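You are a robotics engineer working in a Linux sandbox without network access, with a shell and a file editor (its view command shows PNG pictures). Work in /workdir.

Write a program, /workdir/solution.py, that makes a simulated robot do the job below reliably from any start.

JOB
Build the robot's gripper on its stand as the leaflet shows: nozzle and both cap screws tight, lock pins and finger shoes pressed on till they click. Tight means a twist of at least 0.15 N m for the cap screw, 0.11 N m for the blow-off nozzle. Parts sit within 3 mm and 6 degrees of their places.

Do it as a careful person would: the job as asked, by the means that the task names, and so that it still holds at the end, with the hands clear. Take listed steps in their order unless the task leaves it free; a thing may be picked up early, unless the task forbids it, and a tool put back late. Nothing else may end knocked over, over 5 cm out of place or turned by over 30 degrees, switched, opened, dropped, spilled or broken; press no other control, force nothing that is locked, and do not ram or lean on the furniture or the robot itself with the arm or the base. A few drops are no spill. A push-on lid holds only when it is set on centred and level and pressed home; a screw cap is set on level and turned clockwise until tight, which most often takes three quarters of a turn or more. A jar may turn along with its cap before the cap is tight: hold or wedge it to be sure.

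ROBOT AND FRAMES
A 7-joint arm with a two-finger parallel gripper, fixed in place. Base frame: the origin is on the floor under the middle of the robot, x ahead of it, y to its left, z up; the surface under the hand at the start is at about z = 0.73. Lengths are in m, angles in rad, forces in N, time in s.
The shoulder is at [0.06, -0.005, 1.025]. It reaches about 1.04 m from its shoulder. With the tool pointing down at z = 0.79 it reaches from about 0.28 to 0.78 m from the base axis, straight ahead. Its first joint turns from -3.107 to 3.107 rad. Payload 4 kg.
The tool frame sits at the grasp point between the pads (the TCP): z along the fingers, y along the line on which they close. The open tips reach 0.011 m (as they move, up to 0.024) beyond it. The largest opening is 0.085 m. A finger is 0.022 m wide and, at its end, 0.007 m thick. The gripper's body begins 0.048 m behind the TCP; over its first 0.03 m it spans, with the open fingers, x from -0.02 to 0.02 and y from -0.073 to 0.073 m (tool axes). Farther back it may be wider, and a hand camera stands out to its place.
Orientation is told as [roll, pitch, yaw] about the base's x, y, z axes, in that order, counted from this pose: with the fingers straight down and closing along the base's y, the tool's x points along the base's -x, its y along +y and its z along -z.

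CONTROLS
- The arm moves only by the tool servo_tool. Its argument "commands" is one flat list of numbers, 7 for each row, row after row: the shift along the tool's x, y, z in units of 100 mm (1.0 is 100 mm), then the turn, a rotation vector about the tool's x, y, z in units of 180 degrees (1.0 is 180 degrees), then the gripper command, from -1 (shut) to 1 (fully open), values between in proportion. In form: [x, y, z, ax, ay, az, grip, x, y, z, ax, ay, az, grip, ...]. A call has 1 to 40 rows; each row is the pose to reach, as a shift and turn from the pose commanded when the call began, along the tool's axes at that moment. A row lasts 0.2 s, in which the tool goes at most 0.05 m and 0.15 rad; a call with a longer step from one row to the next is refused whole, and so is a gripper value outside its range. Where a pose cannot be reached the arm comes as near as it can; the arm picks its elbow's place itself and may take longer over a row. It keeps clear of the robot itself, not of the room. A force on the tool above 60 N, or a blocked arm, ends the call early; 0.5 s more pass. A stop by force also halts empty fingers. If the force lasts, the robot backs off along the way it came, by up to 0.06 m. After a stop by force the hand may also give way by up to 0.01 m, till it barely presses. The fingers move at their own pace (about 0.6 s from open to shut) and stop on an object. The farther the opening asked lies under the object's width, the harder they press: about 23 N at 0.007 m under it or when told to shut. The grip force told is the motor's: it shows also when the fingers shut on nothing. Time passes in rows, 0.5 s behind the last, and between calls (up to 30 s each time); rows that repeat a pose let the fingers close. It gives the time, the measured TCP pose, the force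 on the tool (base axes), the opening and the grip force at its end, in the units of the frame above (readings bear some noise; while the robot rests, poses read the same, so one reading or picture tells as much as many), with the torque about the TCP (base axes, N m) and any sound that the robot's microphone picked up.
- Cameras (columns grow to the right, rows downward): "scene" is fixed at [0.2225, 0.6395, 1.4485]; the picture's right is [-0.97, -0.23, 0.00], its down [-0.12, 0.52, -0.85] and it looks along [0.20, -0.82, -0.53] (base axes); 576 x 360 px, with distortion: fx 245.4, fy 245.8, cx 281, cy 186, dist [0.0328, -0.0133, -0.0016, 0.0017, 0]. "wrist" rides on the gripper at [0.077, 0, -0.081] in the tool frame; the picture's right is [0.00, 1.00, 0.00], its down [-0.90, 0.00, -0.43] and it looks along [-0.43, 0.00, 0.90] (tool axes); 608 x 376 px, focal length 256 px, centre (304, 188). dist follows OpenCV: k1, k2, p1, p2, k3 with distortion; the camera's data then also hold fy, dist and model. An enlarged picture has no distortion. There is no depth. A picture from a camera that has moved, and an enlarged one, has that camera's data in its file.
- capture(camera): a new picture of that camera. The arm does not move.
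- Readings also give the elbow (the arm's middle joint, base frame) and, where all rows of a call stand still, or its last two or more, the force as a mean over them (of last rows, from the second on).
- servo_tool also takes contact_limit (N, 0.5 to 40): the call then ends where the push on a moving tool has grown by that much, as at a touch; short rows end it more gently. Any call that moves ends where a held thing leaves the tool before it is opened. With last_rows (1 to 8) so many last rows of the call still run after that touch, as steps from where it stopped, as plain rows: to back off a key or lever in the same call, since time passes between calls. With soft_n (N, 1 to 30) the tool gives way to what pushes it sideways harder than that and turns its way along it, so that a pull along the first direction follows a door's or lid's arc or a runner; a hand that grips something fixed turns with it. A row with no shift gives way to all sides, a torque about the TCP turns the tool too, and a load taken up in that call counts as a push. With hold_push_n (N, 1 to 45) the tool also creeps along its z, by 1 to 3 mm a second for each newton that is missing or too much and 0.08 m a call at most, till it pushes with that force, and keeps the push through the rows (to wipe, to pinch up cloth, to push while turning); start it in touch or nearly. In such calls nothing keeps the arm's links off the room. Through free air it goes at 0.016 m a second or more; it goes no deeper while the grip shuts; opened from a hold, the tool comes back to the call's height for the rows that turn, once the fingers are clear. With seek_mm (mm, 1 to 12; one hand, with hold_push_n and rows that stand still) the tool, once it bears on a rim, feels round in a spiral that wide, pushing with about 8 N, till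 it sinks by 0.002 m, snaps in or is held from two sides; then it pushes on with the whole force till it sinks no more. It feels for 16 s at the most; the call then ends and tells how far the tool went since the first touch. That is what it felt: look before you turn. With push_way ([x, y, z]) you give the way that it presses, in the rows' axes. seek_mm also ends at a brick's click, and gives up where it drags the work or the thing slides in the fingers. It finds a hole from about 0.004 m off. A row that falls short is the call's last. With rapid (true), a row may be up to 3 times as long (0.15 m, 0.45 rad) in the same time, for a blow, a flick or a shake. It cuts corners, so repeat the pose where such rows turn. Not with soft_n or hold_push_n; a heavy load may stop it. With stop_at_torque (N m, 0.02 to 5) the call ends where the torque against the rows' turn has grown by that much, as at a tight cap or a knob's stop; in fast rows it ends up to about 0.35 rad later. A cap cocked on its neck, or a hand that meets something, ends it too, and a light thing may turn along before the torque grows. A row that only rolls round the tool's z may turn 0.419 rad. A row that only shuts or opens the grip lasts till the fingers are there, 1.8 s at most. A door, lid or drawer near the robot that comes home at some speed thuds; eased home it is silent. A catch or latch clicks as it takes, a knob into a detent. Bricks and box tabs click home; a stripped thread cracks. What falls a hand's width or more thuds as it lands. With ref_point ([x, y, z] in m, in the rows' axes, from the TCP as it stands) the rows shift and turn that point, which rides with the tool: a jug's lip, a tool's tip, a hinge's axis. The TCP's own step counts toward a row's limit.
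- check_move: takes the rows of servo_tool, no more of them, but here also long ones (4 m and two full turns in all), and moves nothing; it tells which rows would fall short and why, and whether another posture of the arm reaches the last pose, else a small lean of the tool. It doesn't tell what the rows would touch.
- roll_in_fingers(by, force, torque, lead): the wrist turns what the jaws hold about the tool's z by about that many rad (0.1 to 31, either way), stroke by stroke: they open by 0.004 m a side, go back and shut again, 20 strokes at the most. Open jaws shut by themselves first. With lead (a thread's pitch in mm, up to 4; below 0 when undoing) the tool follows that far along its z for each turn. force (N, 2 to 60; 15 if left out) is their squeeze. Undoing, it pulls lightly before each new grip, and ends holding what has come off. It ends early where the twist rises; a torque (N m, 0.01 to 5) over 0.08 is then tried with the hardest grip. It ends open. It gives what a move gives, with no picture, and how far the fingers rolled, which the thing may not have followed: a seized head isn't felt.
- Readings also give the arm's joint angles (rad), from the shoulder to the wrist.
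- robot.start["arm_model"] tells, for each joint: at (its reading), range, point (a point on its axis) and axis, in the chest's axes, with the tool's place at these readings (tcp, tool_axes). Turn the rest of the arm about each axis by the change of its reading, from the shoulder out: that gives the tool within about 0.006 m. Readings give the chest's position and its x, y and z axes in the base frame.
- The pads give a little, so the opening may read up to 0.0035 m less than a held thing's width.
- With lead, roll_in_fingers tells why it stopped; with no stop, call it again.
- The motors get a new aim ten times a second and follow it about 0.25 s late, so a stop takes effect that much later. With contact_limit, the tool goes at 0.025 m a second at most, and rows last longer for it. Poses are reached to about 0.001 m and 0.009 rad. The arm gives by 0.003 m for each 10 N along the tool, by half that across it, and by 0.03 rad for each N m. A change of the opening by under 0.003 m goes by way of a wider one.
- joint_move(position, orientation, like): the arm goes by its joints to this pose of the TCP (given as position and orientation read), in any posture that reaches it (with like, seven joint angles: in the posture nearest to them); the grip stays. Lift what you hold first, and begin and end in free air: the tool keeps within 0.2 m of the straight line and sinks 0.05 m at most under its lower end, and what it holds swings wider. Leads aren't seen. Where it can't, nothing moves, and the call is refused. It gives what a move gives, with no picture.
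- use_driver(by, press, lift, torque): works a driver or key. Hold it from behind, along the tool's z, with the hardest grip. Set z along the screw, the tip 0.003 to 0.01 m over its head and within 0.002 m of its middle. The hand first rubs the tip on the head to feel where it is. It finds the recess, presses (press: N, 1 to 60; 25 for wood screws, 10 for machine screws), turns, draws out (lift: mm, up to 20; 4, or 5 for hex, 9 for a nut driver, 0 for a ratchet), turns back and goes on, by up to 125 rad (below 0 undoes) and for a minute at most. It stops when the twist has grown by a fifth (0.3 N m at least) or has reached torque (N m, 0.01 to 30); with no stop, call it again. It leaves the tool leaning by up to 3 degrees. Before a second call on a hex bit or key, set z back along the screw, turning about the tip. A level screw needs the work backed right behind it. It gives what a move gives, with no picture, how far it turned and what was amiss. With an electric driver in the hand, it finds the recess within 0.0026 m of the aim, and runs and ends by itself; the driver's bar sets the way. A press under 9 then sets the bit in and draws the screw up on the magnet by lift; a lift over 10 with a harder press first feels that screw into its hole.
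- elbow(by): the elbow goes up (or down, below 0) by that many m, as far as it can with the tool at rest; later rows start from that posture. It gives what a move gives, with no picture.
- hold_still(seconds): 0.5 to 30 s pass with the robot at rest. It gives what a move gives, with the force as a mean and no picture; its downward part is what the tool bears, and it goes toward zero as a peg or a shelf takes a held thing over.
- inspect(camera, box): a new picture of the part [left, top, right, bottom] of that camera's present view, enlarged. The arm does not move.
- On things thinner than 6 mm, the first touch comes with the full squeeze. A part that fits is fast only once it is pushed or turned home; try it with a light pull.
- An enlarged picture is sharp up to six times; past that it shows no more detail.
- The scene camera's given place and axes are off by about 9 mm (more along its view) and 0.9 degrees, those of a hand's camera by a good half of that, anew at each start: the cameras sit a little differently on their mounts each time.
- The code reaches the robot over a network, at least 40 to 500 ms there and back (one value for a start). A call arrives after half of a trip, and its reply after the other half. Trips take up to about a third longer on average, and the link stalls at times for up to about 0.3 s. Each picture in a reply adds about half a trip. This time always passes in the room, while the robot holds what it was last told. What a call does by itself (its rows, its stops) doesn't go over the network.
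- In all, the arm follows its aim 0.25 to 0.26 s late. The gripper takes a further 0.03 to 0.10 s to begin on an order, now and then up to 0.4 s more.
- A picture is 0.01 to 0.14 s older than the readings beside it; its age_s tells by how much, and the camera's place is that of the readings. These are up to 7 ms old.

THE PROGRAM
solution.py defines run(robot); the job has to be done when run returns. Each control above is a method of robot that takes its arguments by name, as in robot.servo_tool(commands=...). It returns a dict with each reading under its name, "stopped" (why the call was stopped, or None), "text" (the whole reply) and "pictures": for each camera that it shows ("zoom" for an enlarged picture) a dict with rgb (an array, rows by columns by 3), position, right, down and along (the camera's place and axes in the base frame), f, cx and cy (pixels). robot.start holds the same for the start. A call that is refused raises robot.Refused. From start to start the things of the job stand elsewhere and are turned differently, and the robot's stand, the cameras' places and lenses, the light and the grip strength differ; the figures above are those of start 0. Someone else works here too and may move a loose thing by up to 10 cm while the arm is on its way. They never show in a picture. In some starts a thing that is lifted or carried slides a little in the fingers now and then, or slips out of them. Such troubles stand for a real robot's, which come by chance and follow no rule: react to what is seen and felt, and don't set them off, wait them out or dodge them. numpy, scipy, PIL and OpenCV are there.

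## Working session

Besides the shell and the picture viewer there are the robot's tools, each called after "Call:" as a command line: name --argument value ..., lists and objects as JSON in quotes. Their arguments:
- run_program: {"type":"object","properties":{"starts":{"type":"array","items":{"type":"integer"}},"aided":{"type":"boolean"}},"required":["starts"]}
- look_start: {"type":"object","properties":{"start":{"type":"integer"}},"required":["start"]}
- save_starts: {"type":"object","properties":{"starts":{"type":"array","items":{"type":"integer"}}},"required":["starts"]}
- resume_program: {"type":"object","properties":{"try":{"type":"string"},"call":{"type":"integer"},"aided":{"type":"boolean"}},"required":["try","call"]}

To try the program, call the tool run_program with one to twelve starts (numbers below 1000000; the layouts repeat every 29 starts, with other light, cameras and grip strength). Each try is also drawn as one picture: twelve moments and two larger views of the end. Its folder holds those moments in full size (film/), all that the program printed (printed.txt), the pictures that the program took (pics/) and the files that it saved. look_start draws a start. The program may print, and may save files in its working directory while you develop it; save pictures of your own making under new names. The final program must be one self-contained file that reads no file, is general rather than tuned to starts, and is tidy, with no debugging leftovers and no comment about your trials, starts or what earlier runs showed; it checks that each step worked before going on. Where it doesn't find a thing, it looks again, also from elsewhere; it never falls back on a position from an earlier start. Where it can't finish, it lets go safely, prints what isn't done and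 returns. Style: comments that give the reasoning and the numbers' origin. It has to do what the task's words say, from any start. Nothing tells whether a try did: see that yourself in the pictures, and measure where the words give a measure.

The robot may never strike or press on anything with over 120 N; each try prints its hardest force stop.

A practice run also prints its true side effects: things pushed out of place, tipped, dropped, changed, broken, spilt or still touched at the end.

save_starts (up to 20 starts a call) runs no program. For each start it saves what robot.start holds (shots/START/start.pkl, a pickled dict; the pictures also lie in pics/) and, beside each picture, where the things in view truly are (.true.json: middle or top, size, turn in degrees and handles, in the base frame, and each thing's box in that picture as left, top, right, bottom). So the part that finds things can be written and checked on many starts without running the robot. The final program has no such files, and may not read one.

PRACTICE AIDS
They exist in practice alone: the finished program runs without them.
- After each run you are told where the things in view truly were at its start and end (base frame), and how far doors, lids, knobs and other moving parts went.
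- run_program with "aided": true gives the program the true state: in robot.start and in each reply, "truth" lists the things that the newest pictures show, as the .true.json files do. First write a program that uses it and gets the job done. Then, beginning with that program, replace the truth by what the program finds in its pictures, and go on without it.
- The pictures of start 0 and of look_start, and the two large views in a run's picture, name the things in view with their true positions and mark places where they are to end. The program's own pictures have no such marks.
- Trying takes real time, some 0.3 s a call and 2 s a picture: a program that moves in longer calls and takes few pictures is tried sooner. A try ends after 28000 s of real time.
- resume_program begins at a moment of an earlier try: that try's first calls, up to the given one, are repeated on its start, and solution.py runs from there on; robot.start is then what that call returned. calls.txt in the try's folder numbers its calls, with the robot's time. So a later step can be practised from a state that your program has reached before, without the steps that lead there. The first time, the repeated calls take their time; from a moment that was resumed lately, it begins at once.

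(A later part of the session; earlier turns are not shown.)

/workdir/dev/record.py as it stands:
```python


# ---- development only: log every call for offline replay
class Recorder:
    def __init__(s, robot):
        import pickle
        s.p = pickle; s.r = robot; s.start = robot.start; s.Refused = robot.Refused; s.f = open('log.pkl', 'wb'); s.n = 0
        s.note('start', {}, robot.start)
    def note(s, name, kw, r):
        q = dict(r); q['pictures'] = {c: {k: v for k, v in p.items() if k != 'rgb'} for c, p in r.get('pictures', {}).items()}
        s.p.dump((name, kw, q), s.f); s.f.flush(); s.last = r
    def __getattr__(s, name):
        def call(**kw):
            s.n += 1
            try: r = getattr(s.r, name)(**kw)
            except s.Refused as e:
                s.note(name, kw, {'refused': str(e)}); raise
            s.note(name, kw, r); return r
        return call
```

```bash
cd /workdir; wc -l src/* dev/*.py; cat dev/build.py
```

```text
     9 src/0_head.py
    62 src/a_geometry.py
   132 src/b_arm.py
   235 src/c_shapes.py
   387 src/d_vision.py
   208 src/e_plan.py
   301 src/f_hand.py
   139 src/g_job.py
  1473 dev/_all.py
    75 dev/base.py
     6 dev/build.py
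    30 dev/c1.py
    43 dev/cal0.py
    47 dev/common.py
    14 dev/logs.py
    15 dev/m1.py
    12 dev/m2.py
    13 dev/m3.py
    30 dev/m4.py
    23 dev/meas.py
    17 dev/mont.py
    41 dev/p1.py
    19 dev/record.py
    11 dev/show.py
    11 dev/stats.py
    42 dev/t_survey.py
    15 dev/tile.py
    12 dev/v1.py
    11 dev/v10.py
    14 dev/v2.py
    17 dev/v3.py
    11 dev/v4.py
    21 dev/v5.py
    15 dev/v6.py
    20 dev/v7.py
     6 dev/v8.py
    15 dev/v9.py
  3552 total
"""usage: build.py [extra files]; no extras -> final program"""
import sys,glob
ex=sys.argv[1:]
out=''.join(open(f).read() for f in sorted(glob.glob('/workdir/src/*.py')))
if ex: out+=open('/workdir/dev/record.py').read()+''.join(open(f).read() for f in ex)
open('/workdir/solution.py','w').write(out.rstrip()+'\n')
```

```bash
cd /workdir; cat src/0_head.py src/a_geometry.py src/b_arm.py
```

```text
"""Builds the gripper on its stand as the leaflet shows."""
import functools
import itertools

import cv2
import numpy as np
from scipy.sparse.csgraph import dijkstra
from scipy.spatial.transform import Rotation

# ---------------------------------------------------------------- geometry
# All lengths are in mm and all poses are 4 x 4 matrices; only Arm and View speak in metres.

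PI = np.pi
UP = np.array([0.0, 0.0, 1.0])


def unit(v):
    return v / np.maximum(np.linalg.norm(v, axis=-1, keepdims=True), 1e-9)


def shift(x=0.0, y=0.0, z=0.0):
    T = np.eye(4)
    T[:3, 3] = x, y, z
    return T


def turn(x=0.0, y=0.0, z=0.0):
    """The pose turned by the rotation vector (x, y, z)."""
    T = np.eye(4)
    T[:3, :3] = cv2.Rodrigues(np.array([x, y, z], float))[0]
    return T


def frame(x, z, origin):
    """The pose with this z axis and with its x axis as near to x as can be."""
    T = shift(*origin)
    T[:3, 2] = unit(np.asarray(z, float))
    T[:3, 1] = unit(np.cross(T[:3, 2], x))
    T[:3, 0] = np.cross(T[:3, 1], T[:3, 2])
    return T


def inv(T):
    U = np.eye(4)
    U[:3, :3] = T[:3, :3].T
    U[:3, 3] = -U[:3, :3] @ T[:3, 3]
    return U


def carry(T, points):
    return np.asarray(points, float) @ T[:3, :3].T + T[:3, 3]


def rotation_vector(T):
    return Rotation.from_matrix(T[:3, :3]).as_rotvec()


def angle_between(a, b):
    return float(np.arccos(np.clip(unit(a) @ unit(b), -1, 1)))


def gap(A, B):
    """Distance and angle from one pose to another."""
    D = inv(A) @ B
    return np.linalg.norm(D[:3, 3]), np.arccos(np.clip((np.trace(D[:3, :3]) - 1) / 2, -1, 1))


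def heading(T):
    return np.arctan2(T[1, 0], T[0, 0])


# ---------------------------------------------------------------- the arm

SHOULDER = np.array([60.0, 0.0, 1025.0])
UPPER_ARM, FOREARM, WRIST_TO_TCP = 421.0, 314.0, 310.0      # between the axes of arm_model
FINGERS_DOWN = np.diag([-1.0, 1.0, -1.0])                   # the tool at orientation [0, 0, 0]
WIDEST = 85.0
BENCH = 730.0


class Trouble(Exception):
    """A step did not work; the text says what was seen or felt."""


def joints_for(T):
    """Joint angles for tool poses with the elbow straight up; NaN where there are none.

    The limits are narrower than the joints' own, so that the arm is never stretched,
    never has a straight wrist and has room left for corrections.
    """
    w = T[..., :3, 3] - WRIST_TO_TCP * T[..., :3, 2] - SHOULDER
    outward = (w[..., :2] * unit(T[..., :2, 3] - SHOULDER[:2])).sum(-1)
    q1 = np.arctan2(w[..., 1], w[..., 0])
    q4 = np.arccos(np.clip(((w * w).sum(-1) - UPPER_ARM ** 2 - FOREARM ** 2) / (2 * UPPER_ARM * FOREARM), -1, 1))
    q2 = (np.arctan2(np.hypot(w[..., 0], w[..., 1]), w[..., 2])
          - np.arctan2(FOREARM * np.sin(q4), UPPER_ARM + FOREARM * np.cos(q4)))
    c1, s1, c, s = np.cos(q1), np.sin(q1), np.cos(q2 + q4), np.sin(q2 + q4)
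    forearm = np.moveaxis(np.array([[c * c1, c * s1, -s], [-s1, c1, 0 * s], [s * c1, s * s1, c]]), (0, 1), (-2, -1))
    M = forearm @ T[..., :3, :3]
    q5, q6 = -np.arctan2(M[..., 1, 2], M[..., 0, 2]), np.arccos(np.clip(M[..., 2, 2], -1, 1))
    q7 = np.arctan2(M[..., 2, 1], M[..., 2, 0])
    within = (outward > 240) & (0.3 < q4) & (q4 < 2.35) & (abs(q5) < 2) & (0.25 < q6) & (q6 < 1.9) & (abs(q7) < 2.75)
    return np.where(within[..., None], np.stack([q1, q2, 0 * q1, q4, q5, q6, q7], -1), np.nan)


def strain(T):
    """How awkward tool poses are for the arm; infinite where they are out of reach."""
    _, q2, _, q4, _, q6, q7 = np.moveaxis(joints_for(T), -1, 0)
    near_limits = np.maximum(0.1 - q2, 0) + np.maximum(0.6 - q4, 0) + np.maximum(0.55 - q6, 0)
    return np.nan_to_num(2 * near_limits + 0.1 * q7 ** 2, nan=np.inf)


def pose_for(q):
    T = shift(*SHOULDER) @ turn(z=q[0]) @ turn(y=q[1]) @ shift(z=UPPER_ARM) @ turn(y=q[3])
    T = T @ shift(z=FOREARM) @ turn(z=-q[4]) @ turn(y=q[5]) @ turn(z=PI - q[6])
    return T @ shift(z=WRIST_TO_TCP)


def straight(A, B, step=45.0):
    """Poses on the straight line from A (left out) to B, each within a row's limits."""
    D = inv(A) @ B
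    v = rotation_vector(D)
    n = max(1, int(np.ceil(max(np.linalg.norm(D[:3, 3]) / step, np.linalg.norm(v) / 0.14))))
    return [A @ shift(*D[:3, 3] * k / n) @ turn(*v * k / n) for k in range(1, n + 1)]


def swing(A, B):
    """Poses from A (left out) to B with all joints turning evenly, so none meets a limit."""
    a, b = joints_for(A), joints_for(B)
    if np.isnan(a + b).any():
        return straight(A, B)
    distance, angle = gap(A, B)
    n = max(0, int(distance / 48) - 1, int(angle / 0.145) - 1)
    while True:
        share = np.cumsum([0.5] + [1.0] * n + [0.6, 0.25, 0.05])     # an abrupt stop makes the arm sway
        poses = [pose_for(a + (b - a) * s / share[-1]) for s in share]
        steps = np.array([gap(P, Q) for P, Q in zip([A] + poses, poses)])
        excess = (steps / (48.0, 0.145)).max()
        if excess <= 1:
            return poses
        n = max(n + 1, int(n * excess))


class Arm:
    """The robot's controls in mm and poses. `pose` is measured, `aim` is commanded."""

    def __init__(self, robot):
        self.robot, self.bias = robot, np.zeros(3)
        self.read(robot.start)
        self.aim = self.pose
        self.opening = WIDEST

    def read(self, reply):
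        self.pose = shift(*np.array(reply["position"]) * 1000 + self.bias)
        self.pose[:3, :3] = Rotation.from_euler("xyz", reply["orientation"]).as_matrix() @ FINGERS_DOWN
        self.joints = np.array(reply["joint angles"])
        self.width = reply["gripper_width"] * 1000
        self.force = np.array(reply["contact_force"])
        self.stopped = reply["stopped"]
        self.text = reply["text"]

    def control(self, name, **arguments):
        """Runs a control that moves the tool in a way of its own."""
        self.read(getattr(self.robot, name)(**arguments))
        self.aim = self.pose

    def follow(self, poses, opening=None, **options):
        """Goes through the poses; tells whether it came to the last one without a stop."""
        self.opening = self.opening if opening is None else float(np.clip(opening, 0, WIDEST))
        grip = 2 * self.opening / WIDEST - 1
        for first in range(0, len(poses), 40):
            chunk, back = poses[first:first + 40], inv(self.aim)
            rows = [[*(back @ T)[:3, 3] / 100, *rotation_vector(back @ T) / PI, grip] for T in chunk]
            self.read(self.robot.servo_tool(commands=[float(x) for x in np.ravel(rows)], **options))
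            distance, angle = gap(self.pose, chunk[-1])
            if self.stopped or distance > 4 or angle > 0.04:
                self.aim = self.pose
                return False
            self.aim = chunk[-1]
        return True

    def move(self, T, opening=None, step=45.0, rest=0, **options):
        return self.follow(straight(self.aim, T, step) + [T] * rest, opening, **options)

    def settle(self, T):
        """Goes to T and corrects what the readings show to be off; aims are rounded to 1 mm."""
        for _ in range(3):
            if not self.move(T, rest=2) and self.stopped:
                return False
            distance, angle = gap(self.pose, T)
            if distance < 1.0 and angle < 0.009:
                return True
            self.aim = self.pose
        return distance < 2.5 and angle < 0.02

    def unfold(self, T):
        """Goes to T by the joints, into the posture that joints_for describes."""
        angles = Rotation.from_matrix(T[:3, :3] @ FINGERS_DOWN).as_euler("xyz")
        self.control("joint_move", position=((T[:3, 3] - self.bias) / 1000).tolist(),
                     orientation=angles.tolist(), like=joints_for(T).tolist())
        self.aim = T
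```

```bash
cd /workdir; cat src/c_shapes.py
```

```text
# ---------------------------------------------------------------- the things

# Materials. Steel shows as BRIGHT where it faces up, as DIM where it is curved, and else as
# MIRROR, which may look like anything round it.
(MAT, SLATE, CREAM, PAPER, BLACK, BRIGHT, MIRROR, DIM, HOLE, BLUE, RED, ORANGE, YELLOW, BRASS, GREEN,
 STEEL, HAND) = range(17)


def box(x0, x1, y0, y1, z0, z1, material):
    return (x0 + x1) / 2, (y0 + y1) / 2, abs(x1 - x0) / 2, abs(y1 - y0) / 2, z0, z1, 0, material


def rod(x, y, radius, z0, z1, material):
    return x, y, radius, radius, z0, z1, 1, material


def bevelled(solid, size):
    """Solids that together have the outline of this one with its edges cut."""
    x, y, hx, hy, z0, z1, is_round, material = solid
    widths = [(hx, hy)] if is_round else [(hx, hy - size), (hx - size, hy)]
    return ([(x, y, a, b, z0 + size, z1 - size, is_round, material) for a, b in widths]
            + [(x, y, hx - size, hy - size, z0, z1, is_round, material)])


class Shape:
    """A rigid thing made of boxes and upright rods, with round marks (holes) on its faces."""

    def __init__(self, name, solids, marks=()):
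        self.name = name
        self.solids = np.array(solids, float)
        self.marks = np.array(marks, float).reshape(-1, 5)              # x, y, z, radius, material
        x, y, hx, hy, z0, z1 = self.solids[:, :6].T
        self.low, self.high = np.c_[x - hx, y - hy, z0], np.c_[x + hx, y + hy, z1]
        self.round = self.solids[:, 6] > 0
        self.middle = (self.low.min(0) + self.high.max(0)) / 2
        self.radius = np.linalg.norm(self.high.max(0) - self.middle)
        self.spins = bool(self.round.all() and not self.solids[:, :2].any())

    @staticmethod
    def rim(solid, spacing):
        """Points round a solid's outline, and the outline's direction at each."""
        x, y, hx, hy, _, _, is_round = solid[:7]
        if is_round:
            a = np.linspace(0, 2 * PI, max(12, int(2 * PI * hx / spacing)), endpoint=False)
            return np.c_[x + hx * np.cos(a), y + hx * np.sin(a)], np.c_[-np.sin(a), np.cos(a)]
        corners = np.array([x, y]) + np.array([[-1, -1], [1, -1], [1, 1], [-1, 1], [-1, -1]]) * (hx, hy)
        sides = [np.linspace(a, b, max(2, int(np.linalg.norm(b - a) / spacing)), endpoint=False)
                 for a, b in zip(corners, corners[1:])]
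        return np.vstack(sides), np.vstack([unit(s[1] - s[0]) + 0 * s for s in sides])

    def corners(self):
        rims = [(self.rim(solid, 1e3)[0], z) for solid in self.solids for z in solid[4:6]]
        return np.vstack([np.c_[rim, np.full(len(rim), z)] for rim, z in rims])

    def skin(self):
        """Points on the surface, so dense that no finger fits between them."""
        spacing = float(np.clip(self.radius / 25, 2.5, 12))
        points = []
        for solid in self.solids:
            x, y, hx, hy, z0, z1, is_round = solid[:7]
            rim = self.rim(solid, spacing)[0]
            cap = np.mgrid[-hx:hx:1.6 * spacing, -hy:hy:1.6 * spacing].reshape(2, -1).T
            cap = (cap[np.hypot(*cap.T) < hx] if is_round else cap) + (x, y)
            layers = [(rim, z) for z in np.linspace(z0, z1, 2 + int((z1 - z0) / (1.6 * spacing)))]
            points += [np.c_[p, np.full(len(p), z)] for p, z in layers + [(cap, z0), (cap, z1)]]
        points = np.vstack(points)
        return points[self.distance(points) > -0.01]

    def edges(self):
        """Points and directions along the edges that are the same from every side."""
        spacing = float(np.clip(self.radius / 14, 1.0, 5))
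        points, ways = [], []
        circles = [rod(x, y, r, z, z, material) for x, y, z, r, material in self.marks]
        for solid in [*self.solids, *circles]:
            rim, way = self.rim(solid, spacing)
            corner = np.zeros(len(rim), bool) if solid[6] else (way != np.roll(way, 1, 0)).any(1)
            for z in {solid[4], solid[5]}:
                points.append(np.c_[rim, np.full(len(rim), z)][~corner])
                ways.append(np.c_[way, np.zeros(len(way))][~corner])
            for z in np.arange(solid[4] + spacing, solid[5] - spacing / 2, spacing):
                points.append(np.c_[rim, np.full(len(rim), z)][corner])
                ways.append(np.tile(UP, (corner.sum(), 1)))
        return np.vstack(points), np.vstack(ways)

    def flanks(self, eye):
        """Points and directions along the two sides of each rod as it is seen from eye."""
        points = [np.zeros((0, 3))]
        for x, y, r, _, z0, z1 in self.solids[self.round, :6]:
            towards = np.arctan2(eye[1] - y, eye[0] - x)
            spread = np.arccos(min(1.0, r / (np.hypot(eye[0] - x, eye[1] - y) + 1e-9)))
            z = np.arange(z0 + 1, z1 - 0.5, float(np.clip(self.radius / 14, 1.0, 5)))
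            points += [np.c_[np.tile((x + r * np.cos(a), y + r * np.sin(a)), (len(z), 1)), z]
                       for a in (towards - spread, towards + spread)]
        points = np.vstack(points)
        return points, np.tile(UP, (len(points), 1))

    def distance(self, points):
        """How far each point lies outside the shape (below 0: inside)."""
        offset = points[:, None] - (self.low + self.high) / 2
        out = np.abs(offset) - (self.high - self.low) / 2
        if self.round.any():
            out[:, self.round, 0] = np.hypot(*offset[:, self.round, :2].T).T - self.solids[self.round, 2]
            out[:, self.round, 1] = -1e3
        return (np.sqrt((np.maximum(out, 0) ** 2).sum(2)) + np.minimum(out.max(2), 0)).min(1)

    def hit(self, eye, rays, up):
        """For unit rays from eye: the length to the first hit (inf for none) and the material there."""
        rays = np.where(np.abs(rays) < 1e-9, 1e-9, rays)
        a, b = (self.low - eye) / rays[:, None], (self.high - eye) / rays[:, None]
        enter, leave = np.minimum(a, b), np.maximum(a, b)
        if self.round.any():
            offset, flat = eye[:2] - self.solids[self.round, :2], (rays[:, :2] ** 2).sum(1)[:, None]
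            half = -(rays[:, :2] @ offset.T) / flat
            square = half ** 2 - ((offset ** 2).sum(1) - self.solids[self.round, 2] ** 2) / flat
            root = np.where(square > 0, np.sqrt(np.abs(square)), -1.0)
            enter[:, self.round, :2], leave[:, self.round, :2] = (half - root)[..., None], (half + root)[..., None]
        length = enter.max(2)
        length[(length > leave.min(2)) | (length < 0)] = np.inf
        each, first = np.arange(len(rays)), length.argmin(1)
        length, face = length[each, first], enter[each, first].argmax(1)
        points = eye + rays * np.minimum(length, 1e4)[:, None]
        rise = -np.sign(rays[each, face]) * up[face]
        curved = self.round[first] & (face < 2)
        rise[curved] = unit(points[curved, :2] - self.solids[first[curved], :2]) @ up[:2]
        material = self.solids[first, 7].astype(int)
        material = np.where(material == STEEL, np.where(rise > 0.9, BRIGHT, np.where(curved, DIM, MIRROR)), material)
        for x, y, z, r, paint in self.marks:
            material[(np.hypot(points[:, 0] - x, points[:, 1] - y) < r) & (np.abs(points[:, 2] - z) < 0.1)] = paint
        return length, material


def both(make):
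    """The solids that make(side) gives for the left and for the right side."""
    return make(-1) + make(1)


# Sizes as measured in close pictures. Each origin lies in the middle of the foot; x runs along
# the stand towards the nozzle. The stand's origin lies under its flange, the plate's in its big hole.
STAND = Shape("stand",
              [box(-89, 119, -54, 54, 0, 10, SLATE), rod(0, 0, 40, 10, 40, STEEL), rod(0, 0, 9.6, 40, 50, STEEL),
               rod(-24, 0, 3, 40, 48, STEEL), box(-18, 48, -51.5, -42, 10, 10.1, MIRROR)]         # the last is lettering
              + both(lambda s: [rod(x, 18 * s, 7, 10, 40, STEEL) for x in (-68, 97.5)]),
              [(35 * np.cos(a), 35 * np.sin(a), 40, 2.6, HOLE) for a in np.radians([60, 90, 120, 240, 270, 300])]
              + both(lambda s: [(x, 45 * s, 10, 4.2, HOLE) for x in (-80.5, 110)]))
# The tray's holes for each kind of part: their places, their radius and how deep the part sinks in.
TRAY_HOLES = {"lock pin": ([(-66, 0), (-22, 0)], 4.1, 18), "jaw sensor": ([(22, 0), (66, 0)], 7.1, 14),
              "dowel": ([(-66, -48), (-22, -48)], 6.1, 10), "cap screw": ([(22, -48), (66, -48)], 4.5, 18),
              "nozzle": ([(66, 48)], 5.5, 11)}
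TRAY = Shape("tray", [box(-97.2, 97.2, -77.8, 77.8, 0, 28, CREAM)],
             [(x, y, 28, r, HOLE) for holes, r, _ in TRAY_HOLES.values() for x, y in holes]
             + both(lambda s: [(x, 70.2 * s, 28, 3.6, HOLE) for x in (-90.2, 90.2)]))
HOLDER = Shape("key holder", [box(-28, 28, -22, 22, 0, 34, CREAM)],
               both(lambda s: [(x, 14.5 * s, 34, 3.4, HOLE) for x in (-20, 20)]))
LEAFLET = Shape("leaflet", [box(-210, 210, 0, 12, 0, 297, PAPER)])
KEY = Shape("hex key", [rod(0, 0, 3.2, 0, 84, STEEL), rod(0, 0, 5.2, 84, 94, GREEN), rod(0, 0, 6.6, 94, 104, GREEN),
                        *bevelled(box(-36, 36, -9, 9, 104, 124, GREEN), 3)])
PLATE = Shape("adapter plate", [box(-80.5, 112.5, -27, 27, 0, 14, BLUE)],
              [(0, 0, 14, 10.5, HOLE), (0, 0, 0, 10.5, HOLE), (-24, 0, 14, 3.7, HOLE), (97.5, 0, 14, 5.4, HOLE)]
              + both(lambda s: [(38 * s, -11, 14, 5.6, HOLE), (66 * s, 0, 14, 4, HOLE)]))
BODY = Shape("gripper body",
             [box(-52, 52, -22, 22, 0, 39, STEEL), box(-14, 14, -9, 9, 39, 40.5, BLACK)]
             + both(lambda s: [box(52 * s, 78 * s, -13.5, 13.5, 0, 8, STEEL), rod(21 * s, 0, 3, 46, 53, STEEL),
                               box(14 * s, 52 * s, -15.5, 15.5, 39, 46, BLACK),
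                               box(14 * s, 52 * s, 12.5, 15.5, 46, 50, BLACK),
                               box(14 * s, 52 * s, -15.5, -12.5, 46, 50, BLACK),
                               box(13 * s, 35 * s, -44, -22, 8, 26, BLACK)]),
             both(lambda s: [(66 * s, 0, 8, 4.6, HOLE), (42 * s, 0, 46, 3.8, HOLE)]))
FINGER = Shape("finger", [box(-19, 19, -12, 12, 0, 12, STEEL), box(-19, -7, -12, 12, 12, 44, STEEL),
                          box(-17, -9, -8, 8, 44, 56, STEEL)], [(9, 0, 12, 4, HOLE)])
DOWEL = Shape("dowel", bevelled(rod(0, 0, 5, 0, 26, STEEL), 1), [(0, 0, z, 5, DIM) for z in (1, 25)])
SCREW = Shape("cap screw", [rod(0, 0, 3.7, 0, 18, BLACK), rod(0, 0, 6.5, 18, 26, BLACK)])
NOZZLE = Shape("nozzle", [rod(0, 0, 4.7, 0, 11, BRASS), *bevelled(rod(0, 0, 10, 11, 65, BRASS), 1.2)]
               + [rod(0, 0, 5.4 - 0.9 * k, 65 + 4.5 * k, 69.5 + 4.5 * k, BRASS) for k in range(4)])
SENSOR = Shape("jaw sensor", [rod(0, 0, 5.7, 0, 14, MIRROR), rod(0, 0, 8.6, 14, 17, MIRROR),
                              *bevelled(rod(0, 0, 7, 17, 43, YELLOW), 1.2)])
PIN = Shape("lock pin", [rod(0, 0, 3, 0, 18, STEEL), *bevelled(rod(0, 0, 8, 18, 35, RED), 1.2)])
SHOE = Shape("finger shoe", bevelled(box(-8, 8, -12, 12, 0, 19, ORANGE), 1))


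class Thing:
    def __init__(self, shape, pose):
        self.shape, self.pose, self.belief = shape, pose, 1.0

    @property
    def upright(self):
        return self.pose[2, 2] > 0.95

    @property
    def middle(self):
        return carry(self.pose, self.shape.middle)

    def skin(self):
        return carry(self.pose, self.shape.skin)

    def distance(self, points):
        return self.shape.distance(carry(inv(self.pose), points))


def cast(things, eye, rays):
    """What unit rays from eye meet first: the length, the material and the thing's index (-1: none)."""
    length, material, owner = np.full(len(rays), np.inf), np.full(len(rays), MAT), np.full(len(rays), -1)
    for index, thing in enumerate(things):
        offset = thing.middle - eye
        near = np.flatnonzero(offset @ offset - (rays @ offset) ** 2 < thing.shape.radius ** 2)
        if len(near):
            R = thing.pose[:3, :3]
            hit, paint = thing.shape.hit((eye - thing.pose[:3, 3]) @ R, rays[near] @ R, R[2])
            first = hit < length[near]
            length[near[first]], material[near[first]], owner[near[first]] = hit[first], paint[first], index
    return length, material, owner


def tip_reach(opening):
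    """How far the finger tips lie beyond the TCP: they swing on links 57.5 mm long."""
    return np.sqrt(57.5 ** 2 - (opening / 2 - 5.7) ** 2) - 33.0


@functools.lru_cache(None)
def hand_shape(narrow, wide):
    """The room that the hand takes, in the tool's frame, at any opening from narrow to wide."""
    inner, outer, tip = narrow / 2, wide / 2, tip_reach(narrow)
    return Shape("hand", both(lambda s: [
        box(-11, 11, s * inner, s * (outer + 7.5), tip - 40, tip, HAND),                 # pad
        box(-11, 11, s * inner, s * (outer + 13.5), tip - 40, tip - 4, HAND),            # its bracket
        box(-13.5, 13.5, s * (inner + 3), s * (outer + 19), tip - 50, tip - 20, HAND),
        box(-13.5, 13.5, s * (inner + 3), s * (outer + 32), tip - 60, tip - 34, HAND),   # knuckle
        box(-20, 20, s * inner, s * (outer + 20), tip - 80, tip - 42, HAND)])            # inner link
        + [box(-20, 20, -73, 73, -110, -48, HAND), box(-56, -30, -20, 20, -130, -70, HAND),       # body
           box(30, 100, -15, 15, -125, -75, HAND), box(30, 82, -47, 47, -170, -132, HAND),        # camera
           rod(0, 0, 43, -260, -66, HAND), rod(0, 0, 52, -360, -260, HAND)])                      # wrist
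```

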